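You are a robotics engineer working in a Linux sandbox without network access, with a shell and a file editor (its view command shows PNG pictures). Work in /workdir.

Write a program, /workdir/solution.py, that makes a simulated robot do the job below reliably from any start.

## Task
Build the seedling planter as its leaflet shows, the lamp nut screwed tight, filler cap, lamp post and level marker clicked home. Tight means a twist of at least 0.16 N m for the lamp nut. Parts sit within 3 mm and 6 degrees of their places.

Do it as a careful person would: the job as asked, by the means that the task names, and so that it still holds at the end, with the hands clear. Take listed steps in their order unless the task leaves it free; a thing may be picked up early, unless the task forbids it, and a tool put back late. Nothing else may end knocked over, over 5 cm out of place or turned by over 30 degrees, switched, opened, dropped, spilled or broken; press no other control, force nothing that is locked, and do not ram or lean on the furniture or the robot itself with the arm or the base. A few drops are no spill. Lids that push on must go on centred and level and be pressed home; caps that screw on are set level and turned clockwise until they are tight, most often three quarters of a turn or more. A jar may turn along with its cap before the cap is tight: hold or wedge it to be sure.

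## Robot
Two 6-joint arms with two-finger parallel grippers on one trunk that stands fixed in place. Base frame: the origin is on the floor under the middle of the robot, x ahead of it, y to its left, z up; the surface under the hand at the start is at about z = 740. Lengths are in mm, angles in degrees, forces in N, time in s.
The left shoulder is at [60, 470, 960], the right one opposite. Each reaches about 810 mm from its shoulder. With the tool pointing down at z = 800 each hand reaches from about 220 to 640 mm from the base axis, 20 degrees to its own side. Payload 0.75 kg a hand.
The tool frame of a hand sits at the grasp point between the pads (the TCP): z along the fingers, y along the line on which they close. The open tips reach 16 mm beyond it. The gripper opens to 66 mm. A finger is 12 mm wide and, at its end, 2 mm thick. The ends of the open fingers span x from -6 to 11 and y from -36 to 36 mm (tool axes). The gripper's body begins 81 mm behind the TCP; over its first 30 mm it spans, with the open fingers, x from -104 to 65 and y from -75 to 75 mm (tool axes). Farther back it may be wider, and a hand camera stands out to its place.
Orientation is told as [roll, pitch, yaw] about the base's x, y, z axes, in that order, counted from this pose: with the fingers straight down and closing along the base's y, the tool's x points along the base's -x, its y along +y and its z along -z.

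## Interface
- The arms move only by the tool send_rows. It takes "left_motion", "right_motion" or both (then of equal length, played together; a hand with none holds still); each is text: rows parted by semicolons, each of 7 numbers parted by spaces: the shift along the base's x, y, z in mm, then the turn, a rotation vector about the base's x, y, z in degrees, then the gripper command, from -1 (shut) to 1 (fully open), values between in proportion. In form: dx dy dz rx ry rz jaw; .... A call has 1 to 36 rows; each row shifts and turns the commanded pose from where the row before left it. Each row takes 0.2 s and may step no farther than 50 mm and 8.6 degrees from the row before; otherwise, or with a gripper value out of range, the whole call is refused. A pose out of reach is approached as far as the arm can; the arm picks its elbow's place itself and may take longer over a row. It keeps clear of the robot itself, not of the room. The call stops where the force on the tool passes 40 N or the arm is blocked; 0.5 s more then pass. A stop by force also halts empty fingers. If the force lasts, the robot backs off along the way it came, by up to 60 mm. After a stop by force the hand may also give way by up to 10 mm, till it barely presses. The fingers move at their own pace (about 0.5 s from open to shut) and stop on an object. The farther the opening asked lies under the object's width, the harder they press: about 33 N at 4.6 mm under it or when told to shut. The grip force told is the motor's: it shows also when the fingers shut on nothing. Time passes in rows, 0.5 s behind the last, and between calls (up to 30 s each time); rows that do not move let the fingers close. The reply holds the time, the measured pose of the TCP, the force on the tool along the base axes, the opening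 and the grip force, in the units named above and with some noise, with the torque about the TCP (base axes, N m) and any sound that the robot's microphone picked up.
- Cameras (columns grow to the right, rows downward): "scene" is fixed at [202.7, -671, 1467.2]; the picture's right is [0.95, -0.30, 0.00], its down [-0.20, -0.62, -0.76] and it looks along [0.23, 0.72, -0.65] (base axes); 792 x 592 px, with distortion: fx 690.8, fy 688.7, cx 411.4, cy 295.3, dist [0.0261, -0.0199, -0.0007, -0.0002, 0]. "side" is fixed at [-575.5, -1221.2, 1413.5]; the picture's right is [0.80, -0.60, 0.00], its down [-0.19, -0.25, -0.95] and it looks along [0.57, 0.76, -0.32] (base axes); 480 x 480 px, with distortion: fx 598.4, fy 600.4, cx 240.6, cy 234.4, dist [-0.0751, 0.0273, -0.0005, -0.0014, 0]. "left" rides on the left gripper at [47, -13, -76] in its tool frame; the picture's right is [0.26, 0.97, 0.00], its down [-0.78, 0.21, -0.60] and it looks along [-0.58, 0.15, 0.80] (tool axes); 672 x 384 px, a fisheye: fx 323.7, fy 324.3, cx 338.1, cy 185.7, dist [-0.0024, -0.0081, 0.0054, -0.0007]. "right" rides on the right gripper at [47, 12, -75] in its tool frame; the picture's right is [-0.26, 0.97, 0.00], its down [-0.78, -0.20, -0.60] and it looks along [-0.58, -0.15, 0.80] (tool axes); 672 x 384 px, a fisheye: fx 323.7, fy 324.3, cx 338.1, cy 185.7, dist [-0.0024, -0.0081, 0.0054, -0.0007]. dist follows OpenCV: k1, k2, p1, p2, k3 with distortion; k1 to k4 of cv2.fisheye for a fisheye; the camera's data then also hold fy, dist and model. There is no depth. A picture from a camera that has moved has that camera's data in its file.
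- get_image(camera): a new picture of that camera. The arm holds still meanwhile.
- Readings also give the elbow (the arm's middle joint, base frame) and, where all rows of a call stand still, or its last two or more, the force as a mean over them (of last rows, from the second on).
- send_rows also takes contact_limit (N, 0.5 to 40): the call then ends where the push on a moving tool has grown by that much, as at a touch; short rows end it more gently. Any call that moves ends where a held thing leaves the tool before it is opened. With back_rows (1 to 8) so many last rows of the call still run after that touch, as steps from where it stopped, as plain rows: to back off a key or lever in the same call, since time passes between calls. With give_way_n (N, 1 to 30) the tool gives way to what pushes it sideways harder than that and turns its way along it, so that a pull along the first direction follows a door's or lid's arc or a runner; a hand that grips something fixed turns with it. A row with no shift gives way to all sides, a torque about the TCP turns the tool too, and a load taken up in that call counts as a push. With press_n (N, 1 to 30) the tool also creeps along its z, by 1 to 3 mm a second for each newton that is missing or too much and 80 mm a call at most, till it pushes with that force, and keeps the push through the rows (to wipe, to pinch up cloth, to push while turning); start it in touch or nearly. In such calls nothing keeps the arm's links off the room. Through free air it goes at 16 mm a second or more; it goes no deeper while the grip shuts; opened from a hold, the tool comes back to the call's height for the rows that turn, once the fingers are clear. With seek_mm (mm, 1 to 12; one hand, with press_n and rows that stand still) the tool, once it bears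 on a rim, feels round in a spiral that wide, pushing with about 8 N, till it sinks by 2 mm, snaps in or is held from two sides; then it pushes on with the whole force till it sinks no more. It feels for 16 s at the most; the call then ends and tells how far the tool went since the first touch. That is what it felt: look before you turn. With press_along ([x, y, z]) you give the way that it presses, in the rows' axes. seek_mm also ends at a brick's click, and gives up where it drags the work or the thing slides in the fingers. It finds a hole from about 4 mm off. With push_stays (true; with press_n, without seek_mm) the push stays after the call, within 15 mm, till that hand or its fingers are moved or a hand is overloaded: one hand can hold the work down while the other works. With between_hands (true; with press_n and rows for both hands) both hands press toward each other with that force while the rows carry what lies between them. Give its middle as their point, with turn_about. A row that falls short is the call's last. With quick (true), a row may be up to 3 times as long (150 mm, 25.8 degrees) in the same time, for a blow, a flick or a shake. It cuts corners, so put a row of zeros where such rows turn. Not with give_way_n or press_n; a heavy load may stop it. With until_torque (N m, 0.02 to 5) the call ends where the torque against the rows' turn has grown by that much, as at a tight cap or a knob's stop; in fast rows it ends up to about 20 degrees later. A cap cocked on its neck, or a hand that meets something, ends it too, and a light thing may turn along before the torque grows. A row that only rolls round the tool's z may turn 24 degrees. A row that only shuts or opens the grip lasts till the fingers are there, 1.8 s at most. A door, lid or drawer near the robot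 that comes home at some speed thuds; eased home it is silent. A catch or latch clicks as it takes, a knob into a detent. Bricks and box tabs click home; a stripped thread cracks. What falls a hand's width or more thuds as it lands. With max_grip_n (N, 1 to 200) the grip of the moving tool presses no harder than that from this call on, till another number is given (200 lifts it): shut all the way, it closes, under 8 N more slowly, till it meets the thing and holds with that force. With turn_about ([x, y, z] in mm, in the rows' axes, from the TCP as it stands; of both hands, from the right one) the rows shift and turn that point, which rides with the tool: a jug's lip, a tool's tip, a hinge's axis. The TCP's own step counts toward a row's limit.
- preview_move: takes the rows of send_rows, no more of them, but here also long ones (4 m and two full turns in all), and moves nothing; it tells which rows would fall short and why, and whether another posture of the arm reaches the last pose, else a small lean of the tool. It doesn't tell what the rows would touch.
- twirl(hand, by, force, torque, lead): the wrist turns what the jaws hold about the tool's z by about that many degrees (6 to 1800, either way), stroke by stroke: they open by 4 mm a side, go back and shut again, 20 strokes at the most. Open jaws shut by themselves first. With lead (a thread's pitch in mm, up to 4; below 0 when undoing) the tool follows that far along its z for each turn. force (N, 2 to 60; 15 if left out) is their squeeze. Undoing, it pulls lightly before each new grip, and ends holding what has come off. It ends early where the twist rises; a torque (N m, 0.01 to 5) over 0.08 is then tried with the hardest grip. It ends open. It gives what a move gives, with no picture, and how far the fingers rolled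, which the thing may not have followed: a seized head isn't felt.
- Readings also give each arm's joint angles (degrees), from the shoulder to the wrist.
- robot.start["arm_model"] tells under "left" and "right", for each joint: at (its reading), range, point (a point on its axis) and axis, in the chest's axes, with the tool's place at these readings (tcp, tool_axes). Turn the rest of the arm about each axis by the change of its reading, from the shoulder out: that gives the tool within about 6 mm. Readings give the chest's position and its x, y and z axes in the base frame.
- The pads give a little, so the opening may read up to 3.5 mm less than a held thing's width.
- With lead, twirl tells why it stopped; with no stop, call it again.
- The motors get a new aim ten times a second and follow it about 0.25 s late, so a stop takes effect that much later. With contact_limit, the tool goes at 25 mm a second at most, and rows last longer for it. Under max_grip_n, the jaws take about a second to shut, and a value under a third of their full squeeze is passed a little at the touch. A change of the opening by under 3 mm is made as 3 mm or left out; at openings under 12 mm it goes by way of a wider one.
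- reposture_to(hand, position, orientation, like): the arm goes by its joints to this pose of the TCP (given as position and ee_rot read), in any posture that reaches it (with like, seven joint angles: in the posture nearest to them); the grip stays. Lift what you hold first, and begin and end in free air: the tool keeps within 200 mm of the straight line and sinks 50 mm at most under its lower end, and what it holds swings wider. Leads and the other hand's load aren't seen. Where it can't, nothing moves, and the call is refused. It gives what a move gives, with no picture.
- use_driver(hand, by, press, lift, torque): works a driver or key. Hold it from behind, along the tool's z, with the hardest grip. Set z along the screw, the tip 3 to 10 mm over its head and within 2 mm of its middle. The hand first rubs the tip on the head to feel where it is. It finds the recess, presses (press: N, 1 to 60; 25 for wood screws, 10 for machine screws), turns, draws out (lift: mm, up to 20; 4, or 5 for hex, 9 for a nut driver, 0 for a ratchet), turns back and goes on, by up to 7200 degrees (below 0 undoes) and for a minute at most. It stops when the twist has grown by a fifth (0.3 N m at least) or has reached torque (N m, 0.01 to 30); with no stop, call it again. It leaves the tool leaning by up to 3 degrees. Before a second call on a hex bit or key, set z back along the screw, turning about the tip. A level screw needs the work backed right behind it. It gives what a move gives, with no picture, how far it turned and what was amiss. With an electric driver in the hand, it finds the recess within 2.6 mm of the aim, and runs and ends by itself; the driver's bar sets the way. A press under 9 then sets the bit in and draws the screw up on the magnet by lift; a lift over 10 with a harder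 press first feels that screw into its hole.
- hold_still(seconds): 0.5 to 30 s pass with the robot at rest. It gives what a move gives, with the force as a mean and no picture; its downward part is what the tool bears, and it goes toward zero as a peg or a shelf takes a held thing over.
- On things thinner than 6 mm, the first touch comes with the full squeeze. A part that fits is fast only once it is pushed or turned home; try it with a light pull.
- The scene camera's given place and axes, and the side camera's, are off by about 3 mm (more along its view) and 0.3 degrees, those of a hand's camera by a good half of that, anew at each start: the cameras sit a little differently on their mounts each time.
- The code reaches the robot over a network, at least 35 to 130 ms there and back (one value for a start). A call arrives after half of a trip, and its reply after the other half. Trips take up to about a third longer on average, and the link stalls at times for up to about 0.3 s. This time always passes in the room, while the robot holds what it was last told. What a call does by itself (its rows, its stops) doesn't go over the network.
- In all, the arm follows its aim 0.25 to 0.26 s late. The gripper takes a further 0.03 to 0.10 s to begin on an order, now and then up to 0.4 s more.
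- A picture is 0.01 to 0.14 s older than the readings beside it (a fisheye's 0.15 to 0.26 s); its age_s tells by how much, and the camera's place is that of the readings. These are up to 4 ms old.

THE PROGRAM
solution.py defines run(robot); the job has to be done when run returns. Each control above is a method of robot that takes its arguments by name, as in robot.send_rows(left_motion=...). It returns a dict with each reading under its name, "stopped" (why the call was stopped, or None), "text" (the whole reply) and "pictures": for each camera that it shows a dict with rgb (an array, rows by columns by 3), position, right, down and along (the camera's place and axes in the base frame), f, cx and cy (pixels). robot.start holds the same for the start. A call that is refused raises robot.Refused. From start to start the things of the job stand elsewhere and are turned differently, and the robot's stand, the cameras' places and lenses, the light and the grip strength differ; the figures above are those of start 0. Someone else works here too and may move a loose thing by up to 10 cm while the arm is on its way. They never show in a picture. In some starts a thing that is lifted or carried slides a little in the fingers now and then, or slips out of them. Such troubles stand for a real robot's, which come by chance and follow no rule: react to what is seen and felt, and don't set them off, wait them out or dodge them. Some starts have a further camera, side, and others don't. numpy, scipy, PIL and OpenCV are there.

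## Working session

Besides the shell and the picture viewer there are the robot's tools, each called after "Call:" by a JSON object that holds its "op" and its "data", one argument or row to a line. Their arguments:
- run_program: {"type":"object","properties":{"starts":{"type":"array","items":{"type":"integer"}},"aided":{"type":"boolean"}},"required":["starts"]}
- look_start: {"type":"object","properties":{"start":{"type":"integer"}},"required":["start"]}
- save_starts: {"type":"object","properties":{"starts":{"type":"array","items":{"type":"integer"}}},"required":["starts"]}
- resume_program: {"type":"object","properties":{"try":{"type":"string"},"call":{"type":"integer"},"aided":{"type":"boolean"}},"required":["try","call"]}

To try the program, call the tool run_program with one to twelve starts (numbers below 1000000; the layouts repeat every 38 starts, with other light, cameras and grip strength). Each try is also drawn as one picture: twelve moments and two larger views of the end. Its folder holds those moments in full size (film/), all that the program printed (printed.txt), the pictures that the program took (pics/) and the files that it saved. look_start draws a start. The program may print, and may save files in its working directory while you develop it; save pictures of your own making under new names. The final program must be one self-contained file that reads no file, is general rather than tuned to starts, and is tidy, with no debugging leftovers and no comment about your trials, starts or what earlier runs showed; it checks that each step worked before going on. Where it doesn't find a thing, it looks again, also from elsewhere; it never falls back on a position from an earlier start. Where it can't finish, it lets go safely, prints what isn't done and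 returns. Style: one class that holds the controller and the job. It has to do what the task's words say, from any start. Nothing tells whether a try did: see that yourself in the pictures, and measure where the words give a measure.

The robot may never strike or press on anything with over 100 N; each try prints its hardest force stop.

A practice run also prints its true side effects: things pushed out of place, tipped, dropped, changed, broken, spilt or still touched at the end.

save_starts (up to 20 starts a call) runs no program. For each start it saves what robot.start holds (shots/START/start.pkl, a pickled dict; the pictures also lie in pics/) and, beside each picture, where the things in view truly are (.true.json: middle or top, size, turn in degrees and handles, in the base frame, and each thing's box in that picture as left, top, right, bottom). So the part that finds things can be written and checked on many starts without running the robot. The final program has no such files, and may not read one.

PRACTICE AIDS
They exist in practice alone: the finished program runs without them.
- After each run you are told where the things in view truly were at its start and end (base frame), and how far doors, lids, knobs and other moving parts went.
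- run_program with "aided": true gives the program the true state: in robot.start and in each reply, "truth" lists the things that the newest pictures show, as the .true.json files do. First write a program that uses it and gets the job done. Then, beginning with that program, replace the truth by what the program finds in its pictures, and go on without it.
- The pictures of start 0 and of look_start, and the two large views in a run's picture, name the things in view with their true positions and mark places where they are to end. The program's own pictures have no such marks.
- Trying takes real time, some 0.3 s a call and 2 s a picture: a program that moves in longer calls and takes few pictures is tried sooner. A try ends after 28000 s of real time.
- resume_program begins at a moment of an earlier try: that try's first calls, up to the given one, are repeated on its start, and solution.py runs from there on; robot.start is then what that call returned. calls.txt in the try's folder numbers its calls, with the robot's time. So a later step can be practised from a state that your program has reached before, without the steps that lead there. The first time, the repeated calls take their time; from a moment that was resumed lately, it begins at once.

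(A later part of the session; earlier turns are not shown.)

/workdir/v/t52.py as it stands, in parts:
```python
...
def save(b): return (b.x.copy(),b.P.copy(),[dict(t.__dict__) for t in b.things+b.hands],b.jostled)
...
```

Call:
{"op": "run_program", "data": {
  "starts": [115,116,117,118,119,120,121,122,123,124,125,126],
  "aided": true
}}

```text
start 115: the program ran to its end; ended at 1227 s after 705 calls; force stops 0; side effects: none; picture: runs/045_start115/film.png
truly, at the start (base frame, mm): planter trough middle [574.0, 36.0, 771.0], turned -99.0 degrees; water pump middle [397.0, 163.0, 765.0], turned -114.0 degrees; level float middle [413.0, 78.0, 782.0], turned -77.0 degrees; planter deck middle [548.0, 278.0, 757.0], turned 5.0 degrees; net pot middle [342.0, 301.0, 760.0], turned -106.0 degrees; seedling plug middle [373.0, 385.0, 770.0], turned -111.0 degrees; grow dome middle [338.0, -269.0, 760.0], turned -130.0 degrees; net pot middle [489.0, 405.0, 760.0], turned -111.0 degrees; seedling plug middle [528.0, 488.0, 770.0], turned -38.0 degrees; grow dome middle [415.0, -371.0, 760.0], turned -126.0 degrees; net pot middle [596.0, 398.0, 760.0], turned -66.0 degrees; seedling plug middle [607.0, 509.0, 770.0], turned -2.0 degrees; grow dome middle [567.0, -377.0, 760.0], turned -73.0 degrees; net pot middle [777.0, 364.0, 760.0], turned -95.0 degrees; seedling plug middle [694.0, 471.0, 770.0], turned 53.0 degrees; grow dome middle [751.0, -351.0, 760.0], turned -87.0 degrees
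truly, at the end (base frame, mm): planter trough middle [403.0, 6.0, 771.0], turned -179.0 degrees; water pump middle [448.0, -3.0, 771.0], turned 1.0 degrees; level float middle [298.0, -9.0, 788.0], turned -75.0 degrees; planter deck middle [402.0, 25.0, 813.0], turned -179.0 degrees; net pot middle [297.0, 44.0, 794.0], turned -105.0 degrees; seedling plug middle [296.0, 44.0, 806.0], turned -110.0 degrees; grow dome middle [296.0, 44.0, 826.0], turned -129.0 degrees; net pot middle [367.0, 45.0, 794.0], turned -109.0 degrees; seedling plug middle [366.0, 45.0, 806.0], turned -37.0 degrees; grow dome middle [367.0, 44.0, 826.0], turned -125.0 degrees; net pot middle [436.0, 46.0, 794.0], turned -68.0 degrees; seedling plug middle [436.0, 46.0, 806.0], turned -2.0 degrees; grow dome middle [436.0, 47.0, 826.0], turned -88.0 degrees; net pot middle [506.0, 49.0, 794.0], turned -108.0 degrees; seedling plug middle [505.0, 48.0, 806.0], turned 70.0 degrees; grow dome middle [505.0, 48.0, 826.0], turned -41.0 degrees
Trouble: the deck slipped out.
Trouble: the post slipped out.
Trouble: the post has been moved.
Trouble: the head slipped out.
Trouble: the nut slipped out.
The planter is built.

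start 116: the program ran to its end; ended at 1070 s after 607 calls; force stops 0; side effects: none; picture: runs/045_start116/film.png
truly, at the start (base frame, mm): planter trough middle [585.0, 51.0, 771.0], turned -98.0 degrees; water pump middle [341.0, 13.0, 765.0], turned -128.0 degrees; level float middle [434.0, 99.0, 782.0], turned -64.0 degrees; planter deck middle [545.0, 294.0, 757.0], turned -4.0 degrees; net pot middle [393.0, 399.0, 760.0], turned -88.0 degrees; seedling plug middle [436.0, 474.0, 770.0], turned -56.0 degrees; grow dome middle [338.0, -238.0, 760.0], turned -70.0 degrees; net pot middle [518.0, 410.0, 760.0], turned -89.0 degrees; seedling plug middle [491.0, 463.0, 770.0], turned -6.0 degrees; grow dome middle [403.0, -387.0, 760.0], turned -91.0 degrees; net pot middle [589.0, 403.0, 760.0], turned -97.0 degrees; seedling plug middle [572.0, 503.0, 770.0], turned -18.0 degrees; grow dome middle [504.0, -415.0, 760.0], turned -61.0 degrees; net pot middle [653.0, 400.0, 760.0], turned -90.0 degrees; seedling plug middle [730.0, 496.0, 770.0], turned 29.0 degrees; grow dome middle [715.0, -360.0, 760.0], turned -71.0 degrees
truly, at the end (base frame, mm): planter trough middle [387.0, -2.0, 771.0], turned 180.0 degrees; level float middle [282.0, -13.0, 788.0], turned -60.0 degrees; planter deck middle [386.0, 16.0, 813.0], turned -180.0 degrees; net pot middle [281.0, 37.0, 794.0], turned -90.0 degrees; seedling plug middle [282.0, 37.0, 806.0], turned -58.0 degrees; grow dome middle [350.0, 37.0, 826.0], turned -70.0 degrees; net pot middle [350.0, 37.0, 794.0], turned -92.0 degrees; seedling plug middle [350.0, 37.0, 806.0], turned -6.0 degrees; grow dome middle [282.0, 37.0, 826.0], turned -91.0 degrees; net pot middle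 [421.0, 36.0, 794.0], turned -106.0 degrees; seedling plug middle [421.0, 36.0, 806.0], turned -26.0 degrees; grow dome middle [421.0, 36.0, 826.0], turned -106.0 degrees; net pot middle [490.0, 37.0, 794.0], turned -87.0 degrees; seedling plug middle [490.0, 37.0, 806.0], turned -13.0 degrees; grow dome middle [490.0, 37.0, 826.0], turned -86.0 degrees; grow lamp middle [386.0, -7.0, 930.0], turned 180.0 degrees
Trouble: the cap was missed.
Trouble: the cap has been moved.
Trouble: the pump slipped out.
Trouble: the deck slipped out.
Trouble: the post slipped out.
Trouble: the head slipped out.
Trouble: the nut slipped out.
Traceback (most recent call last):
Traceback (most recent call last):

start 117: the program ran to its end; ended at 1139 s after 649 calls; force stops 0; side effects: none; picture: runs/045_start117/film.png
truly, at the start (base frame, mm): planter trough middle [564.0, 49.0, 771.0], turned -88.0 degrees; water pump middle [443.0, 155.0, 765.0], turned -123.0 degrees; level float middle [413.0, 79.0, 782.0], turned -72.0 degrees; planter deck middle [526.0, 291.0, 757.0], turned 3.0 degrees; net pot middle [397.0, 400.0, 760.0], turned -111.0 degrees; seedling plug middle [339.0, 442.0, 770.0], turned -87.0 degrees; grow dome middle [443.0, -327.0, 760.0], turned -103.0 degrees; net pot middle [516.0, 432.0, 760.0], turned -98.0 degrees; seedling plug middle [419.0, 470.0, 770.0], turned -7.0 degrees; grow dome middle [431.0, -400.0, 760.0], turned -99.0 degrees; net pot middle [602.0, 398.0, 760.0], turned -82.0 degrees; seedling plug middle [594.0, 469.0, 770.0], turned 33.0 degrees; grow dome middle [565.0, -410.0, 760.0], turned -111.0 degrees; net pot middle [784.0, 348.0, 760.0], turned -86.0 degrees; seedling plug middle [532.0, 511.0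, 770.0], turned 30.0 degrees; grow dome middle [743.0, -279.0, 760.0], turned -78.0 degrees
truly, at the end (base frame, mm): planter trough middle [391.0, -4.0, 771.0], turned -180.0 degrees; water pump middle [437.0, -14.0, 771.0], turned -179.0 degrees; level float middle [287.0, -16.0, 788.0], turned -70.0 degrees; planter deck middle [392.0, 14.0, 813.0], turned -180.0 degrees; net pot middle [287.0, 37.0, 794.0], turned -105.0 degrees; seedling plug middle [287.0, 37.0, 806.0], turned -79.0 degrees; grow dome middle [357.0, 37.0, 826.0], turned -102.0 degrees; net pot middle [356.0, 36.0, 794.0], turned -99.0 degrees; seedling plug middle [356.0, 36.0, 806.0], turned -6.0 degrees; grow dome middle [287.0, 38.0, 826.0], turned -101.0 degrees; net pot middle [426.0, 37.0, 794.0], turned -81.0 degrees; seedling plug middle [497.0, 38.0, 806.0], turned 18.0 degrees; grow dome middle [426.0, 37.0, 826.0], turned -112.0 degrees; net pot middle [496.0, 38.0, 794.0], turned 173.0 degrees; seedling plug middle [426.0, 37.0, 806.0], turned 32.0 degrees; grow dome middle [496.0, 38.0, 826.0], turned -17.0 degrees
Trouble: the pump slipped out.
Trouble: the deck slipped out.
Trouble: the post slipped out.
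Trouble: the head slipped out.
Trouble: the head slipped out.
Trouble: the nut slipped out.
The planter is built.

start 118: the program ran to its end; ended at 1083 s after 567 calls; force stops 0; side effects: none; picture: runs/045_start118/film.png
truly, at the start (base frame, mm): planter trough middle [594.0, 50.0, 771.0], turned -85.0 degrees; water pump middle [415.0, 155.0, 765.0], turned -111.0 degrees; level float middle [385.0, 77.0, 782.0], turned -82.0 degrees; planter deck middle [538.0, 292.0, 757.0], turned 5.0 degrees; net pot middle [417.0, 401.0, 760.0], turned -89.0 degrees; seedling plug middle [358.0, 463.0, 770.0], turned -94.0 degrees; grow dome middle [422.0, -381.0, 760.0], turned -65.0 degrees; net pot middle [527.0, 411.0, 760.0], turned -86.0 degrees; seedling plug middle [458.0, 459.0, 770.0], turned -73.0 degrees; grow dome middle [505.0, -398.0, 760.0], turned -98.0 degrees; net pot middle [593.0, 419.0, 760.0], turned -90.0 degrees; seedling plug middle [538.0, 490.0, 770.0], turned 10.0 degrees; grow dome middle [594.0, -384.0, 760.0], turned -105.0 degrees; net pot middle [672.0, 413.0, 760.0], turned -107.0 degrees; seedling plug middle [758.0, 469.0, 770.0], turned 48.0 degrees; grow dome middle [694.0, -364.0, 760.0], turned -106.0 degrees
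truly, at the end (base frame, mm): planter trough middle [392.0, 9.0, 771.0], turned -179.0 degrees; water pump middle [438.0, 0.0, 771.0], turned 1.0 degrees; level float middle [288.0, -5.0, 788.0], turned -79.0 degrees; planter deck middle [391.0, 28.0, 813.0], turned -179.0 degrees; net pot middle [286.0, 47.0, 794.0], turned -88.0 degrees; seedling plug middle [286.0, 47.0, 806.0], turned -93.0 degrees; grow dome middle [286.0, 47.0, 826.0], turned -64.0 degrees; net pot middle [356.0, 49.0, 794.0], turned -86.0 degrees; seedling plug middle [356.0, 49.0, 806.0], turned -72.0 degrees; grow dome middle [357.0, 50.0, 826.0], turned -114.0 degrees; net pot middle [425.0, 50.0, 794.0], turned -82.0 degrees; seedling plug middle [425.0, 50.0, 806.0], turned 19.0 degrees; grow dome middle [424.0, 51.0, 826.0], turned -104.0 degrees; net pot middle [495.0, 52.0, 794.0], turned -131.0 degrees; seedling plug middle [495.0, 52.0, 806.0], turned -6.0 degrees; grow dome middle [495.0, 52.0, 826.0], turned -106.0 degrees
Trouble: the pump slipped out.
Trouble: the deck slipped out.
Trouble: the pot is not where it was.
Trouble: the post slipped out.
Traceback (most recent call last):
Traceback (most recent call last):

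start 119: the program ran to its end; ended at 1272 s after 688 calls; force stops 0; side effects: none; picture: runs/045_start119/film.png
truly, at the start (base frame, mm): planter trough middle [561.0, 39.0, 771.0], turned -85.0 degrees; water pump middle [379.0, 147.0, 765.0], turned -69.0 degrees; level float middle [423.0, 85.0, 782.0], turned -81.0 degrees; planter deck middle [482.0, 283.0, 757.0], turned -3.0 degrees; net pot middle [436.0, 421.0, 760.0], turned -68.0 degrees; seedling plug middle [341.0, 434.0, 770.0], turned -97.0 degrees; grow dome middle [348.0, -330.0, 760.0], turned -101.0 degrees; net pot middle [526.0, 391.0, 760.0], turned -78.0 degrees; seedling plug middle [445.0, 499.0, 770.0], turned -17.0 degrees; grow dome middle [493.0, -335.0, 760.0], turned -68.0 degrees; net pot middle [599.0, 411.0, 760.0], turned -85.0 degrees; seedling plug middle [552.0, 491.0, 770.0], turned 11.0 degrees; grow dome middle [573.0, -380.0, 760.0], turned -87.0 degrees; net pot middle [676.0, 411.0, 760.0], turned -84.0 degrees; seedling plug middle [735.0, 463.0, 770.0], turned 70.0 degrees; grow dome middle [650.0, -392.0, 760.0], turned -95.0 degrees
truly, at the end (base frame, mm): planter trough middle [396.0, 8.0, 771.0], turned 180.0 degrees; water pump middle [441.0, -3.0, 771.0], turned 179.0 degrees; level float middle [291.0, -3.0, 788.0], turned -81.0 degrees; planter deck middle [396.0, 26.0, 813.0], turned -180.0 degrees; net pot middle [290.0, 46.0, 794.0], turned -76.0 degrees; seedling plug middle [291.0, 46.0, 806.0], turned -100.0 degrees; grow dome middle [291.0, 47.0, 826.0], turned -101.0 degrees; net pot middle [361.0, 47.0, 794.0], turned -78.0 degrees; seedling plug middle [361.0, 47.0, 806.0], turned -12.0 degrees; grow dome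 middle [360.0, 46.0, 826.0], turned -67.0 degrees; net pot middle [430.0, 46.0, 794.0], turned -75.0 degrees; seedling plug middle [430.0, 47.0, 806.0], turned 19.0 degrees; grow dome middle [430.0, 47.0, 826.0], turned -88.0 degrees; net pot middle [501.0, 48.0, 794.0], turned -126.0 degrees; seedling plug middle [501.0, 47.0, 806.0], turned 29.0 degrees; grow dome middle [502.0, 48.0, 826.0], turned -95.0 degrees
Trouble: the pump slipped out.
Trouble: the deck is not where it was.
Trouble: the deck slipped out.
Trouble: the post slipped out.
Trouble: the head slipped out.
Trouble: the nut slipped out.
The planter is built.

start 120: the program ran to its end; ended at 887 s after 505 calls; force stops 0; side effects: none; picture: runs/045_start120/film.png
truly, at the start (base frame, mm): planter trough middle [596.0, 45.0, 771.0], turned -97.0 degrees; water pump middle [421.0, 176.0, 765.0], turned -68.0 degrees; level float middle [403.0, 65.0, 782.0], turned -107.0 degrees; planter deck middle [531.0, 302.0, 757.0], turned -1.0 degrees; net pot middle [411.0, 438.0, 760.0], turned -88.0 degrees; seedling plug middle [320.0, 361.0, 770.0], turned -52.0 degrees; grow dome middle [446.0, -390.0, 760.0], turned -83.0 degrees; net pot middle [511.0, 400.0, 760.0], turned -90.0 degrees; seedling plug middle [473.0, 457.0, 770.0], turned -42.0 degrees; grow dome middle [523.0, -398.0, 760.0], turned -84.0 degrees; net pot middle [599.0, 408.0, 760.0], turned -84.0 degrees; seedling plug middle [721.0, 486.0, 770.0], turned -6.0 degrees; grow dome middle [604.0, -365.0, 760.0], turned -107.0 degrees; net pot middle [667.0, 413.0, 760.0], turned -95.0 degrees; seedling plug middle [740.0, 395.0, 770.0], turned 33.0 degrees; grow dome middle [761.0, -328.0, 760.0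], turned -112.0 degrees
truly, at the end (base frame, mm): planter trough middle [396.0, -5.0, 771.0], turned -178.0 degrees; water pump middle [442.0, -14.0, 771.0], turned 2.0 degrees; level float middle [291.0, -21.0, 788.0], turned -101.0 degrees; planter deck middle [395.0, 13.0, 813.0], turned -178.0 degrees; net pot middle [289.0, 31.0, 794.0], turned -82.0 degrees; seedling plug middle [289.0, 31.0, 806.0], turned -47.0 degrees; grow dome middle [289.0, 31.0, 826.0], turned -82.0 degrees; net pot middle [358.0, 34.0, 794.0], turned -82.0 degrees; seedling plug middle [358.0, 34.0, 806.0], turned -35.0 degrees; grow dome middle [358.0, 33.0, 826.0], turned -82.0 degrees; net pot middle [429.0, 36.0, 794.0], turned -77.0 degrees; seedling plug middle [429.0, 36.0, 806.0], turned -9.0 degrees; grow dome middle [428.0, 36.0, 826.0], turned -106.0 degrees; net pot middle [498.0, 38.0, 794.0], turned -124.0 degrees; seedling plug middle [498.0, 39.0, 806.0], turned -13.0 degrees; grow dome middle [498.0, 38.0, 826.0], turned 175.0 degrees
Trouble: the pump slipped out.
Trouble: the deck slipped out.
Trouble: the post slipped out.
Trouble: no way to carry the post.
Trouble: no way to carry the post.
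Trouble: no way to carry the post.
Trouble: no way to carry the post.
Trouble: no way to carry the post.
Not done: fit the post, fit the head, fit the nut, tighten the nut.

start 121: the program ran to its end; ended at 1120 s after 570 calls; force stops 0; side effects: none; picture: runs/045_start121/film.png
truly, at the start (base frame, mm): planter trough middle [553.0, 63.0, 771.0], turned -91.0 degrees; water pump middle [375.0, 127.0, 765.0], turned -82.0 degrees; level float middle [438.0, 69.0, 782.0], turned -101.0 degrees; planter deck middle [528.0, 296.0, 757.0], turned 2.0 degrees; net pot middle [324.0, 300.0, 760.0], turned -110.0 degrees; seedling plug middle [340.0, 425.0, 770.0], turned -98.0 degrees; grow dome middle [447.0, -369.0, 760.0], turned -94.0 degrees; net pot middle [507.0, 404.0, 760.0], turned -126.0 degrees; seedling plug middle [385.0, 478.0, 770.0], turned -2.0 degrees; grow dome middle [520.0, -413.0, 760.0], turned -101.0 degrees; net pot middle [580.0, 405.0, 760.0], turned -107.0 degrees; seedling plug middle [524.0, 476.0, 770.0], turned 25.0 degrees; grow dome middle [542.0, -335.0, 760.0], turned -85.0 degrees; net pot middle [684.0, 422.0, 760.0], turned -100.0 degrees; seedling plug middle [756.0, 347.0, 770.0], turned 30.0 degrees; grow dome middle [749.0, -388.0, 760.0], turned -64.0 degrees
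truly, at the end (base frame, mm): planter trough middle [397.0, 5.0, 771.0], turned 178.0 degrees; water pump middle [443.0, -7.0, 771.0], turned -2.0 degrees; level float middle [292.0, -4.0, 788.0], turned -99.0 degrees; planter deck middle [399.0, 23.0, 813.0], turned 178.0 degrees; net pot middle [295.0, 48.0, 794.0], turned -107.0 degrees; seedling plug middle [295.0, 47.0, 806.0], turned -97.0 degrees; grow dome middle [295.0, 48.0, 826.0], turned -95.0 degrees; net pot middle [363.0, 46.0, 794.0], turned -125.0 degrees; seedling plug middle [364.0, 45.0, 806.0], turned -2.0 degrees; grow dome middle [364.0, 46.0, 826.0], turned -102.0 degrees; net pot middle [433.0, 43.0, 794.0], turned -106.0 degrees; seedling plug middle [433.0, 43.0, 806.0], turned 26.0 degrees; grow dome middle [434.0, 44.0, 826.0], turned -100.0 degrees; net pot middle [503.0, 42.0, 794.0], turned -109.0 degrees; seedling plug middle [503.0, 42.0, 806.0], turned 27.0 degrees; grow dome middle [503.0, 43.0, 826.0], turned 10.0 degrees
Trouble: the pump slipped out.
Trouble: the deck slipped out.
Trouble: the post slipped out.
Trouble: the post was missed.
Trouble: the post was missed.
Trouble: the post was missed.
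Trouble: the post was missed.
Trouble: the post was missed.
Not done: fit the post, fit the head, fit the nut, tighten the nut.

start 122: the program ran to its end; ended at 1047 s after 547 calls; force stops 0; side effects: none; picture: runs/045_start122/film.png
truly, at the start (base frame, mm): planter trough middle [577.0, 36.0, 771.0], turned -89.0 degrees; water pump middle [401.0, 152.0, 765.0], turned -89.0 degrees; level float middle [378.0, 52.0, 782.0], turned -109.0 degrees; planter deck middle [522.0, 276.0, 757.0], turned -6.0 degrees; net pot middle [409.0, 395.0, 760.0], turned -81.0 degrees; seedling plug middle [371.0, 487.0, 770.0], turned -52.0 degrees; grow dome middle [343.0, -246.0, 760.0], turned -121.0 degrees; net pot middle [496.0, 408.0, 760.0], turned -89.0 degrees; seedling plug middle [470.0, 506.0, 770.0], turned -28.0 degrees; grow dome middle [425.0, -372.0, 760.0], turned -88.0 degrees; net pot middle [586.0, 445.0, 760.0], turned -92.0 degrees; seedling plug middle [579.0, 507.0, 770.0], turned 39.0 degrees; grow dome middle [571.0, -396.0, 760.0], turned -104.0 degrees; net pot middle [665.0, 395.0, 760.0], turned -80.0 degrees; seedling plug middle [776.0, 376.0, 770.0], turned 44.0 degrees; grow dome middle [735.0, -357.0, 760.0], turned -65.0 degrees
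truly, at the end (base frame, mm): planter trough middle [387.0, -5.0, 771.0], turned -180.0 degrees; water pump middle [432.0, -15.0, 771.0], turned 1.0 degrees; level float middle [282.0, -17.0, 788.0], turned -106.0 degrees; planter deck middle [387.0, 12.0, 813.0], turned -180.0 degrees; net pot middle [281.0, 34.0, 794.0], turned -76.0 degrees; seedling plug middle [281.0, 33.0, 806.0], turned -59.0 degrees; grow dome middle [282.0, 34.0, 826.0], turned -122.0 degrees; net pot middle [352.0, 34.0, 794.0], turned -88.0 degrees; seedling plug middle [352.0, 34.0, 806.0], turned -28.0 degrees; grow dome middle [352.0, 34.0, 826.0], turned -89.0 degrees; net pot middle [421.0, 35.0, 794.0], turned -91.0 degrees; seedling plug middle [422.0, 35.0, 806.0], turned 40.0 degrees; grow dome middle [421.0, 35.0, 826.0], turned -99.0 degrees; net pot middle [493.0, 35.0, 794.0], turned -76.0 degrees; seedling plug middle [493.0, 35.0, 806.0], turned -45.0 degrees; grow dome middle [494.0, 35.0, 826.0], turned -5.0 degrees
Trouble: the pump slipped out.
Trouble: the deck slipped out.
Trouble: the pot is not where it was.
Trouble: the post slipped out.
Trouble: no way to carry the post.
Trouble: no way to carry the post.
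Trouble: no way to carry the post.
Trouble: no way to carry the post.
Trouble: no way to carry the post.
Not done: fit the post, fit the head, fit the nut, tighten the nut.

start 123: the program ran to its end; ended at 1027 s after 582 calls; force stops 0; side effects: none; picture: runs/045_start123/film.png
truly, at the start (base frame, mm): planter trough middle [573.0, 55.0, 771.0], turned -89.0 degrees; water pump middle [449.0, 174.0, 765.0], turned -114.0 degrees; level float middle [381.0, 10.0, 782.0], turned -91.0 degrees; planter deck middle [543.0, 297.0, 757.0], turned 3.0 degrees; net pot middle [303.0, 339.0, 760.0], turned -66.0 degrees; seedling plug middle [442.0, 516.0, 770.0], turned -89.0 degrees; grow dome middle [354.0, -363.0, 760.0], turned -99.0 degrees; net pot middle [402.0, 419.0, 760.0], turned -61.0 degrees; seedling plug middle [523.0, 492.0, 770.0], turned -77.0 degrees; grow dome middle [484.0, -409.0, 760.0], turned -82.0 degrees; net pot middle [524.0, 419.0, 760.0], turned -96.0 degrees; seedling plug middle [601.0, 480.0, 770.0], turned 3.0 degrees; grow dome middle [603.0, -373.0, 760.0], turned -71.0 degrees; net pot middle [734.0, 363.0, 760.0], turned -108.0 degrees; seedling plug middle [789.0, 445.0, 770.0], turned 55.0 degrees; grow dome middle [761.0, -356.0, 760.0], turned -71.0 degrees
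truly, at the end (base frame, mm): planter trough middle [397.0, 14.0, 771.0], turned 180.0 degrees; water pump middle [442.0, 3.0, 771.0], turned 0.0 degrees; level float middle [292.0, 3.0, 788.0], turned -97.0 degrees; planter deck middle [397.0, 32.0, 813.0], turned 180.0 degrees; net pot middle [291.0, 55.0, 794.0], turned -71.0 degrees; seedling plug middle [292.0, 55.0, 806.0], turned -93.0 degrees; grow dome middle [291.0, 55.0, 826.0], turned -100.0 degrees; net pot middle [361.0, 53.0, 794.0], turned -61.0 degrees; seedling plug middle [361.0, 53.0, 806.0], turned -76.0 degrees; grow dome middle [361.0, 53.0, 826.0], turned -32.0 degrees; net pot middle [431.0, 53.0, 794.0], turned -83.0 degrees; seedling plug middle [432.0, 53.0, 806.0], turned 12.0 degrees; grow dome middle [431.0, 52.0, 826.0], turned -72.0 degrees; net pot middle [503.0, 52.0, 794.0], turned -136.0 degrees; seedling plug middle [503.0, 53.0, 806.0], turned -32.0 degrees; grow dome middle [503.0, 53.0, 826.0], turned -12.0 degrees
Trouble: the pump slipped out.
Trouble: the deck slipped out.
Trouble: the pot is not where it was.
Trouble: the pot is not where it was.
Trouble: the pot is not where it was.
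Trouble: the post slipped out.
Trouble: no way to carry the post.
Trouble: no way to carry the post.
Trouble: no way to carry the post.
Trouble: no way to carry the post.
Trouble: no way to carry the post.
Not done: fit the post, fit the head, fit the nut, tighten the nut.

start 124: the program ran to its end; ended at 1178 s after 572 calls; force stops 0; side effects: none; picture: runs/045_start124/film.png
truly, at the start (base frame, mm): planter trough middle [594.0, 56.0, 771.0], turned -90.0 degrees; water pump middle [410.0, 177.0, 765.0], turned -69.0 degrees; level float middle [480.0, 196.0, 782.0], turned -94.0 degrees; planter deck middle [528.0, 299.0, 757.0], turned -2.0 degrees; net pot middle [329.0, 352.0, 760.0], turned -119.0 degrees; seedling plug middle [435.0, 500.0, 770.0], turned -112.0 degrees; grow dome middle [355.0, -348.0, 760.0], turned -78.0 degrees; net pot middle [490.0, 417.0, 760.0], turned -92.0 degrees; seedling plug middle [505.0, 499.0, 770.0], turned -64.0 degrees; grow dome middle [504.0, -377.0, 760.0], turned -93.0 degrees; net pot middle [553.0, 420.0, 760.0], turned -105.0 degrees; seedling plug middle [582.0, 480.0, 770.0], turned -2.0 degrees; grow dome middle [597.0, -401.0, 760.0], turned -100.0 degrees; net pot middle [723.0, 279.0, 760.0], turned -97.0 degrees; seedling plug middle [759.0, 376.0, 770.0], turned 84.0 degrees; grow dome middle [688.0, -366.0, 760.0], turned -109.0 degrees
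truly, at the end (base frame, mm): planter trough middle [393.0, 0.0, 771.0], turned 180.0 degrees; water pump middle [438.0, -10.0, 771.0], turned 179.0 degrees; level float middle [288.0, -10.0, 788.0], turned 77.0 degrees; planter deck middle [392.0, 19.0, 813.0], turned 180.0 degrees; net pot middle [287.0, 42.0, 794.0], turned -124.0 degrees; seedling plug middle [287.0, 42.0, 806.0], turned -117.0 degrees; grow dome middle [287.0, 42.0, 826.0], turned -78.0 degrees; net pot middle [356.0, 42.0, 794.0], turned -92.0 degrees; seedling plug middle [357.0, 42.0, 806.0], turned -66.0 degrees; grow dome middle [357.0, 42.0, 826.0], turned -93.0 degrees; net pot middle [426.0, 40.0, 794.0], turned -105.0 degrees; seedling plug middle [426.0, 40.0, 806.0], turned -3.0 degrees; grow dome middle [426.0, 40.0, 826.0], turned -100.0 degrees; net pot middle [497.0, 39.0, 794.0], turned -96.0 degrees; seedling plug middle [497.0, 40.0, 806.0], turned 84.0 degrees; grow dome middle [497.0, 39.0, 826.0], turned -109.0 degrees
Trouble: the pump slipped out.
Trouble: the deck slipped out.
Trouble: the post slipped out.
Traceback (most recent call last):
Traceback (most recent call last):

start 125: the program ran to its end; ended at 969 s after 535 calls; force stops 0; side effects: none; picture: runs/045_start125/film.png
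truly, at the start (base frame, mm): planter trough middle [604.0, 57.0, 771.0], turned -95.0 degrees; water pump middle [376.0, 119.0, 765.0], turned -60.0 degrees; level float middle [444.0, 135.0, 782.0], turned -85.0 degrees; planter deck middle [555.0, 285.0, 757.0], turned 0.0 degrees; net pot middle [412.0, 417.0, 760.0], turned -98.0 degrees; seedling plug middle [325.0, 400.0, 770.0], turned -103.0 degrees; grow dome middle [313.0, -252.0, 760.0], turned -96.0 degrees; net pot middle [503.0, 388.0, 760.0], turned -113.0 degrees; seedling plug middle [442.0, 506.0, 770.0], turned -75.0 degrees; grow dome middle [622.0, -302.0, 760.0], turned -76.0 degrees; net pot middle [601.0, 387.0, 760.0], turned -90.0 degrees; seedling plug middle [520.0, 460.0, 770.0], turned 0.0 degrees; grow dome middle [566.0, -386.0, 760.0], turned -97.0 degrees; net pot middle [662.0, 446.0, 760.0], turned -106.0 degrees; seedling plug middle [600.0, 467.0, 770.0], turned 92.0 degrees; grow dome middle [790.0, -374.0, 760.0], turned -75.0 degrees
truly, at the end (base frame, mm): planter trough middle [390.0, 8.0, 771.0], turned 178.0 degrees; water pump middle [435.0, -4.0, 771.0], turned -2.0 degrees; level float middle [285.0, -1.0, 788.0], turned -82.0 degrees; planter deck middle [390.0, 26.0, 813.0], turned 178.0 degrees; net pot middle [285.0, 51.0, 794.0], turned -103.0 degrees; seedling plug middle [286.0, 51.0, 806.0], turned -109.0 degrees; grow dome middle [285.0, 50.0, 826.0], turned -98.0 degrees; net pot middle [356.0, 49.0, 794.0], turned -116.0 degrees; seedling plug middle [356.0, 49.0, 806.0], turned -78.0 degrees; grow dome middle [425.0, 47.0, 826.0], turned -95.0 degrees; net pot middle [425.0, 47.0, 794.0], turned -95.0 degrees; seedling plug middle [425.0, 47.0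, 806.0], turned -6.0 degrees; grow dome middle [356.0, 49.0, 826.0], turned -100.0 degrees; net pot middle [495.0, 45.0, 794.0], turned -137.0 degrees; seedling plug middle [495.0, 44.0, 806.0], turned 106.0 degrees; grow dome middle [496.0, 45.0, 826.0], turned -16.0 degrees
Trouble: the pump slipped out.
Trouble: the deck slipped out.
Trouble: the post slipped out.
Trouble: no way to carry the post.
Trouble: no way to carry the post.
Trouble: no way to carry the post.
Trouble: no way to carry the post.
Trouble: no way to carry the post.
Not done: fit the post, fit the head, fit the nut, tighten the nut.

start 126: the program ran to its end; ended at 1148 s after 672 calls; force stops 0; side effects: none; picture: runs/045_start126/film.png
truly, at the start (base frame, mm): planter trough middle [568.0, 30.0, 771.0], turned -82.0 degrees; water pump middle [380.0, 47.0, 765.0], turned -83.0 degrees; level float middle [399.0, 131.0, 782.0], turned -67.0 degrees; planter deck middle [545.0, 296.0, 757.0], turned 3.0 degrees; net pot middle [310.0, 310.0, 760.0], turned -118.0 degrees; seedling plug middle [428.0, 501.0, 770.0], turned -96.0 degrees; grow dome middle [369.0, -353.0, 760.0], turned -60.0 degrees; net pot middle [511.0, 400.0, 760.0], turned -90.0 degrees; seedling plug middle [508.0, 463.0, 770.0], turned -22.0 degrees; grow dome middle [476.0, -402.0, 760.0], turned -96.0 degrees; net pot middle [583.0, 428.0, 760.0], turned -85.0 degrees; seedling plug middle [589.0, 510.0, 770.0], turned -11.0 degrees; grow dome middle [563.0, -391.0, 760.0], turned -114.0 degrees; net pot middle [776.0, 362.0, 760.0], turned -95.0 degrees; seedling plug middle [759.0, 484.0, 770.0], turned 50.0 degrees; grow dome middle [748.0, -385.0, 760.0], turned -101.0 degrees
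truly, at the end (base frame, mm): planter trough middle [388.0, 1.0, 771.0], turned 179.0 degrees; water pump middle [433.0, -10.0, 771.0], turned -2.0 degrees; level float middle [283.0, -9.0, 788.0], turned -66.0 degrees; planter deck middle [388.0, 19.0, 813.0], turned 180.0 degrees; net pot middle [283.0, 43.0, 794.0], turned -124.0 degrees; seedling plug middle [283.0, 42.0, 806.0], turned -100.0 degrees; grow dome middle [283.0, 43.0, 826.0], turned -60.0 degrees; net pot middle [353.0, 42.0, 794.0], turned -81.0 degrees; seedling plug middle [353.0, 42.0, 806.0], turned -14.0 degrees; grow dome middle [353.0, 42.0, 826.0], turned -97.0 degrees; net pot middle [423.0, 40.0, 794.0], turned -81.0 degrees; seedling plug middle [423.0, 40.0, 806.0], turned -9.0 degrees; grow dome middle [423.0, 40.0, 826.0], turned -146.0 degrees; net pot middle [492.0, 41.0, 794.0], turned 165.0 degrees; seedling plug middle [492.0, 40.0, 806.0], turned 25.0 degrees; grow dome middle [491.0, 40.0, 826.0], turned -99.0 degrees
Trouble: the pump slipped out.
Trouble: the deck slipped out.
Trouble: the post slipped out.
Trouble: the head slipped out.
Trouble: the nut slipped out.
The planter is built.
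```

```bash
cd /workdir; for k in 115 116 117 118 119 120 121 122 123 124 125 126; do echo == $k; awk '/LET FALL post/{f=1} f' runs/045_start$k/dev.txt | grep "LET FALL post\|+post\|PICK post\|SET DOWN post\|Trouble.*post" | uniq | cut -c1-150 | head -7; tail -4 runs/045_start$k/dev.txt | grep -o "post([^)]*)"; done; ls runs/045_start118/film
```

```text
== 115
#508 LET FALL post 7 (497.8,-109.6,825.0 y0.5 l2.2)
Trouble: the post slipped out.
#513  look r post[0.65/0.68/37] d=[-86.8  46.    0.8   2.2  -1.4  78. ] +post(410,-66)[0.65/0.68/37]
#513 PICK post (410.3,-65.8,735.8 y78.3 l2.4) right cost 0.1 tilt 2 [ 47.  37. -27.   3.  76. 150.]
Trouble: the post has been moved.
#515 PICK post (581.2,-143.4,747.8 y149.8 l88.5) right cost 0.5 tilt 1 [  40.   63.  -47.    2.   73. -108.]
#526 SET DOWN post (342.0,-105.2,747.8 y-90.0 l88.6)
post(396.7,-56.4,765.9 y-177.9 l0.2)
== 116
#486 LET FALL post 8 (463.3,-92.8,827.4 y0.3 l2.5)
Trouble: the post slipped out.
#489  look r post[0.83/0.53/121] d=[  33.9  -18.1   20.1  120.4   14.1 -110.5] +post(497,-111)[0.83/0.53/121]
#489 PICK post (497.0,-110.8,755.1 y-32.9 l94.1) right cost 0.1 tilt 7 [  47.   40.    0.   -9.   49. -147.]
#500 SET DOWN post (229.1,-87.1,747.8 y-45.0 l88.6)
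#506 PICK post (229.7,-86.0,747.8 y-45.1 l88.6) right cost 3.8 tilt 51 [  21.   44.   11.   48.   70. -147.]
post(390.0,-60.2,766.7 y-179.9 l0.2)
== 117
#445 LET FALL post 6 (456.9,-204.3,805.0 y-40.3 l16.0)
Trouble: the post slipped out.
#468  look r post[0.90/0.71/129] d=[ 42.   13.5  12.8  18.1  87.2 -18.6] +post(497,-222)[0.90/0.71/129]
#468 PICK post (497.5,-222.4,747.8 y-64.1 l88.5) right cost 4.2 tilt 34 [   1.   59.  -33.   27.   81. -129.]
#480 SET DOWN post (262.0,-200.0,735.0 y-64.1 l0.0)
#485 PICK post (262.4,-201.9,735.0 y-63.9 l0.0) right cost 0.0 tilt 0 [ 54.   3.  27.  -3.  60. 113.]
post(391.3,-63.8,765.9 y-179.6 l0.3)
== 118
#501 LET FALL post 8 (472.9,-90.8,827.0 y0.5 l1.4)
Trouble: the post slipped out.
planter.Trouble: the post is not to be found
post(471.4,-91.9,735.0 y0.3 l0.0)
== 119
#502 LET FALL post 7 (500.9,-107.6,825.6 y-0.2 l2.6)
Trouble: the post slipped out.
#505  look r post[0.77/0.55/119] d=[  28.5   38.5   12.8  112.2   24.3 -115.1] +post(530,-70)[0.77/0.55/119]
#505 PICK post (530.1,-70.0,747.8 y-155.9 l88.5) right cost 0.8 tilt 1 [  43.   50.  -21.    2.   63. -161.]
#512 SET DOWN post (229.1,-87.1,747.8 y-45.0 l88.6)
#518 PICK post (229.9,-86.6,747.8 y-45.3 l88.6) right cost 3.9 tilt 44 [  23.   41.   12.   46.   65. -141.]
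post(396.5,-53.5,766.0 y-179.7 l0.1)
== 120
#500 LET FALL post 9 (427.6,-76.4,830.6 y92.3 l0.8)
Trouble: the post slipped out.
#503  look r post[0.93/0.36/88] d=[-39.2 -48.3  10.6 -56.6  74.6  56.6] +post(476,-115)[0.93/0.36/88]
Trouble: no way to carry the post.
post(476.1,-115.4,745.6 y129.6 l88.6)
== 121
#473 LET FALL post 6 (533.7,-122.1,825.9 y0.4 l2.7)
Trouble: the post slipped out.
#496  look r post[0.67/0.40/131] d=[ 157.6 -163.     5.     0.    -0.     0.4] +post(690,-287)[0.67/0.40/131]
#496 PICK post (690.2,-286.8,740.0 y0.5 l0.0) right cost 2.0 tilt 38 [  20.   41.  -26.  -21.   43. -149.]
Trouble: the post was missed.
#512  look r post[0.70/0.44/114] d=[-0.9 -0.2  5.  -0.  -0.   0.1] +post(691,-287)[0.70/0.44/114]
#512 PICK post (690.5,-287.0,740.0 y0.7 l0.0) right cost 2.0 tilt 38 [  20.   41.  -26.  -21.   43. -149.]
post(691.2,-287.1,735.0 y0.6 l0.0)
== 122
#534 LET FALL post 9 (431.6,-77.4,829.4 y0.5 l1.1)
Trouble: the post slipped out.
#545  look r post[0.71/0.73/106] d=[  53.8  -39.8   12.8 -125.2    1.   128.4] +post(485,-118)[0.71/0.73/106]
Trouble: no way to carry the post.
post(485.3,-117.7,747.8 y179.4 l88.6)
== 123
#565 LET FALL post 3 (624.4,-225.8,829.3 y-0.4 l0.7)
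Trouble: the post slipped out.
#580  look r post[0.49/0.88/96] d=[ 94.9 -48.8  12.8  53.4  76.4 -54.7] +post(717,-276)[0.49/0.88/96]
Trouble: no way to carry the post.
post(717.4,-276.4,747.8 y-70.1 l88.6)
== 124
#506 LET FALL post 6 (533.6,-119.3,828.5 y1.0 l2.8)
Trouble: the post slipped out.
planter.Trouble: the post is not to be found
post(532.8,-120.1,735.0 y0.9 l0.0)
== 125
#526 LET FALL post 3 (623.4,-219.2,825.7 y0.1 l2.0)
Trouble: the post slipped out.
#533  look r post[0.48/0.74/127] d=[ 77.3 -73.4  12.8  58.1  74.1 -59.6] +post(700,-294)[0.48/0.74/127]
Trouble: no way to carry the post.
post(699.9,-293.9,747.8 y-76.2 l88.6)
== 126
#504 LET FALL post 3 (628.3,-219.2,829.6 y0.0 l1.1)
Trouble: the post slipped out.
#509  look r post[0.79/0.43/194] d=[ 62.2 -75.1   4.8  -0.   -0.   -0.5] +post(687,-296)[0.79/0.43/194]
#509 PICK post (687.1,-295.8,739.8 y-0.7 l0.0) right cost 2.0 tilt 38 [  20.   38.  -20.  -20.   36. -152.]
post(389.9,-58.9,766.0 y179.3 l0.1)
00_0s.png
01_42s.png
02_79s.png
03_121s.png
04_181s.png
05_261s.png
06_363s.png
07_503s.png
08_693s.png
09_823s.png
10_964s.png
11_1083s.png
```

```bash
cd /workdir; python - <<'E'
from PIL import Image
import glob
ims=[]
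for k in(118,120,121,122,123,124,125,116):
    f=sorted(glob.glob('runs/045_start%d/film/*'%k))[-1];im=Image.open(f);print(im.size)
    ims.append(im)
w,h=ims[0].size
M=Image.new('RGB',(w*4,h*2))
for i,im in enumerate(ims): M.paste(im,(i%4*w,i//4*h))
M.resize((2000,int(2000*h*2/(w*4)))).save('v/a.png')
E
```

```text
(640, 400)
(640, 400)
(640, 400)
(640, 400)
(640, 400)
(640, 400)
(640, 400)
(640, 400)
```

View /workdir/v/a.png

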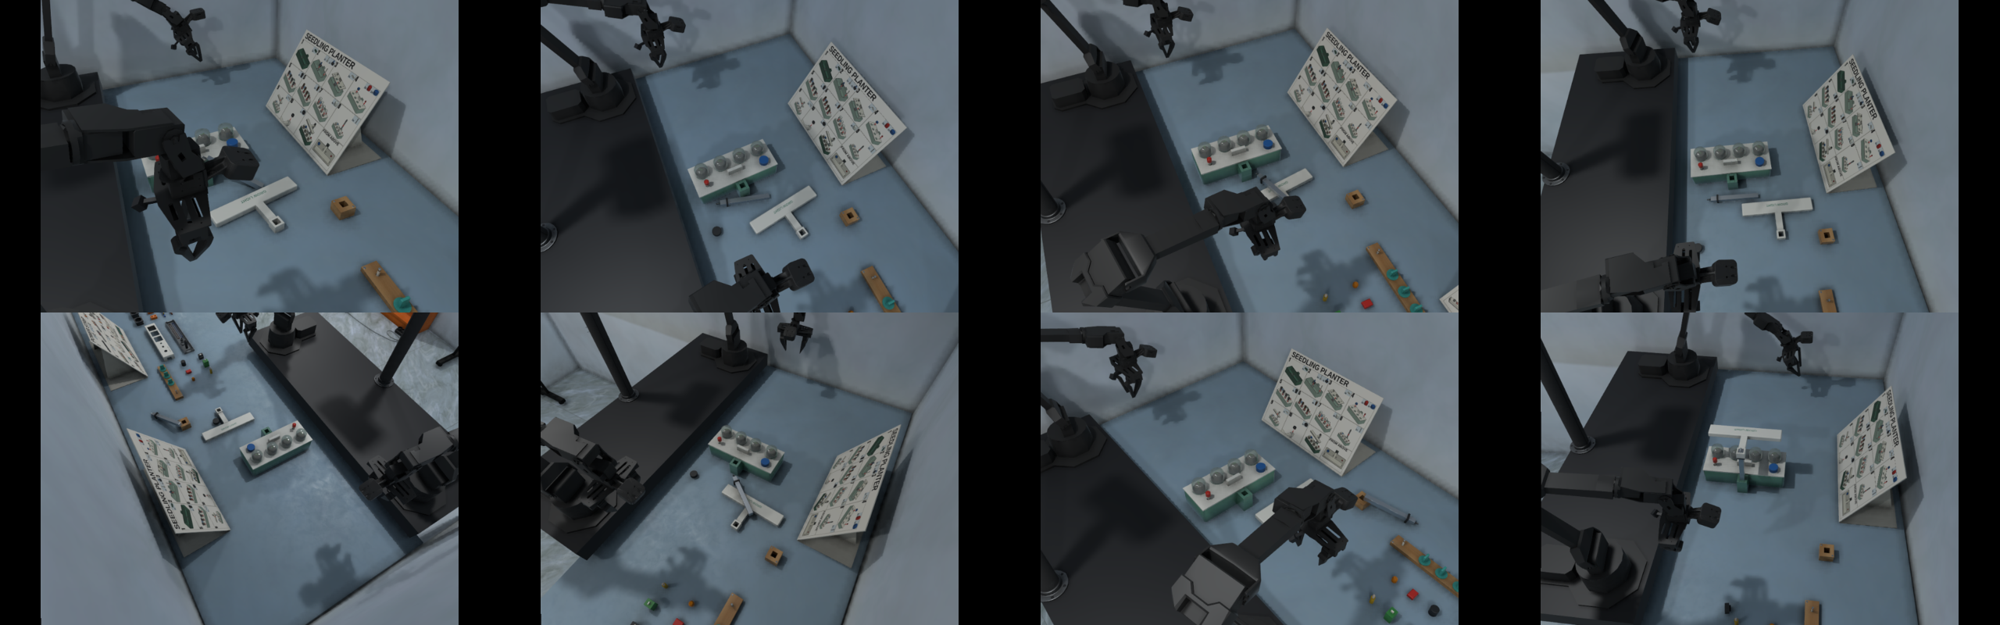

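```bash
cd /workdir; awk '/LET FALL nut/{f=1} f' runs/045_start116/dev.txt | grep -v drive | cut -c1-150 | head -24; sed -n 1,400p src/2_eye.py | sed -n '/^def guesses/,$p'; sed -n '/^def fit(/,/^def [a-z_]*(/p' src/2_eye.py
```

```text
#569 LET FALL nut 6 (471.1,-219.2,989.1 y0.3 l0.6)
#570  miss nut [ -81.1  158.7 -209.5    0.3    0.  -179.8]
Trouble: the nut slipped out.
#572  look r !nut[0.00/0.00/58] d=[0. 0. 0. 0. 0. 0.]
#574  look r !nut[0.00/0.00/58] d=[0. 0. 0. 0. 0. 0.]
#576  look r !nut[0.00/-0.00/58] d=[0. 0. 0. 0. 0. 0.]
#578  look r !nut[0.00/-0.00/22] d=[0. 0. 0. 0. 0. 0.]
#580  look r !nut[] d=[0. 0. 0. 0. 0. 0.]
#582  look r !nut[] d=[0. 0. 0. 0. 0. 0.]
#584  look r !nut[0.00/-0.00/33] d=[0. 0. 0. 0. 0. 0.]
#586  look r !nut[] d=[0. 0. 0. 0. 0. 0.]
#588  look r !nut[] d=[0. 0. 0. 0. 0. 0.]
#591  look l !nut[0.00/0.00/58] d=[0. 0. 0. 0. 0. 0.]
#593  look l !nut[] d=[0. 0. 0. 0. 0. 0.]
#595  look l !nut[0.00/0.00/15] d=[0. 0. 0. 0. 0. 0.]
#597  look l !nut[] d=[0. 0. 0. 0. 0. 0.]
#599  look l !nut[] d=[0. 0. 0. 0. 0. 0.]
#601  look l !nut[] d=[0. 0. 0. 0. 0. 0.]
#603  look l !nut[] d=[0. 0. 0. 0. 0. 0.]
#605  look l !nut[] d=[0. 0. 0. 0. 0. 0.]
#607  look l !nut[] d=[0. 0. 0. 0. 0. 0.]
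Traceback (most recent call last):
  File "/workdir/devrun.py", line 56, in find
    try: return super().find(t,*a)
def guesses(pic, camera, model, rests, unknown):
    """Poses on the table, the likeliest first, at which the model's outline would bound its colours among unknown.

    They start from its first part, unless that is upright steel, which mirrors the table.
    """
    first = 1 + (model.colours[1] == STEEL and lean_of(rests[0]) < 1)
    body = model.parts[first - 1]
    seed, size = (body.lo + body.hi) / 2, norm(body.hi - body.lo) / 2
    cell = np.clip(min(size / 10, (body.hi - body.lo)[0] / 4), 2, 9)
    own = pic.chance[np.unique(model.colours)[1:]].sum(0)
    found = []
    for spots in patches(pic, camera, pic.chance[model.colours[first]] * unknown, apply(rests[0], seed)[2], cell, 2):
        spots = spots[::len(spots) // 900 + 1]
        for rest in rests:
            shifts = np.c_[spots - apply(rest, seed)[:2], np.zeros(len(spots))]
            eye = apply(inverse(rest), camera[:3, 3] - np.median(shifts, 0))
            c = contour(model, eye)
            i = np.flatnonzero(c.outline & c.seen & ((model.colours[c.part] != STEEL) | (c.part == first)))
            i = i[::len(i) // 90 + 1]
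            start, sight = c.P[i] + c.lift[i], 300 * unit(c.P[i] - eye)
            i = i[pierced(model, start, start - sight) + pierced(model, start, start + sight) == 0]
            inside, outside = (pixels(pic, project(pic, apply(inverse(camera), shifts[:, None] + apply(rest, P))))
                               for P in (c.P[i] - cell * c.across[i], c.P[i] + cell * c.across[i]))
            step = np.where(pic.free[inside] & pic.free[outside], own[inside] * unknown[inside] - own[outside], 0.15)
            score = step.sum(1) / max(len(i), 1)
            found += [(score[k], frame(shifts[k]) @ rest) for k in np.argsort(-score)[:40] if score[k] > 0.3]
    poses = []
    for _, pose in sorted(found, key=lambda entry: -entry[0]):
        if all(norm(apply(pose, seed) - apply(p, seed)) > size or np.trace(p[:3, :3].T @ pose[:3, :3]) < 0.9 for p in poses):
            poses.append(pose)
    return poses[:6]


def within(P, area):
    return ((P[..., :2] > area[0]) & (P[..., :2] < area[1])).all(-1)


def fit(pic, model, pose, spread, others, farthest):
    """Fits a model to the picture from pose (camera's frame), whose nudge has the covariance spread, within farthest pixels.

    Gives the pose found, what the picture alone tells about a nudge of it, and how well it fits; None if out of view.
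    """
    edges = visible_edges(pic, model, pose, others)
    if edges.border.sum() < 10:
        return None
    doubt = min(3 * np.sqrt(((edges.moves @ spread) * edges.moves).sum(1).max()), farthest)
    move = np.zeros(6)
    if doubt > 4:
        steps = np.linspace(-1, 1, 2 * int(min(doubt, 18)) + 1) * min(doubt, 70)
        shifts = np.stack(np.meshgrid(steps, steps), -1).reshape(-1, 2)
        score = contrast(pic, edges, edges.border, shifts, 1 + steps[1] - steps[0]) - 0.15 * (norm(shifts) / doubt) ** 2
        weighted = edges.moves.T * 5 / len(edges.P)
        move = spread @ np.linalg.solve(np.eye(6) + weighted @ edges.moves @ spread,
                                        weighted @ edges.normal @ shifts[score.argmax()])
    first = min(doubt, 4 + 40 * model.size / norm(apply(pose, model.middle)), 14)
    for k, reach in enumerate([r for r in (14, 10, 7, 5) if r <= first] + [4, 3, 2, 2]):
        found = pose @ nudge(move)
        if doubt > 4 and (k == 0 or reach == 3):
            edges = visible_edges(pic, model, found, others)
            if edges.border.sum() < 10:
                return None
        offset, clear = find_edges(pic, placed(pic, found, edges), reach)
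        weight = clear / (1 + (3 * offset / reach) ** 2) ** 2 / max(0.5, reach / 3) ** 2
        # The last column lets the whole outline swell, as blur and errors of the model make it seem to.
        swell = edges.outline * (0.25 + 0.1 * norm(edges.moves[:, :3]))
        moves = np.c_[edges.moves, swell]
        sums = (moves.T * weight) @ np.c_[moves, offset]
        sums = sums[:6] - np.outer(sums[:6, 6], sums[6]) / (sums[6, 6] + 1)
        weights, pull = sums[:, :6], sums[:, 7]
        move = spread @ np.linalg.solve(np.eye(6) + weights @ spread, pull + weights @ move)
    close = (abs(offset) < 0.8 + 0.25 * norm(edges.moves[:, :3])) & (clear > 0.1)
    # Borders in the shade of other parts may not show, so those against the table can vouch for the fit alone.
    score, support, parting = max((close[chosen].mean() + max(parting, 0) / 2, close[chosen].mean(), parting)
                                  for chosen in (edges.border, edges.border & (edges.outer == 0))
                                  if chosen.sum() >= min(20, edges.border.sum())
                                  for parting in contrast(pic, edges, chosen, np.zeros((1, 2)), 2.5))
    return Bag(pose=found, weights=weights, pull=pull, edges=edges, count=edges.border.sum(), share=edges.share,
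               support=support, contrast=parting, score=score, hits=(close & (abs(offset) < 1)).sum(), doubt=doubt)


def fit_mount(pic, mount, gap):
```

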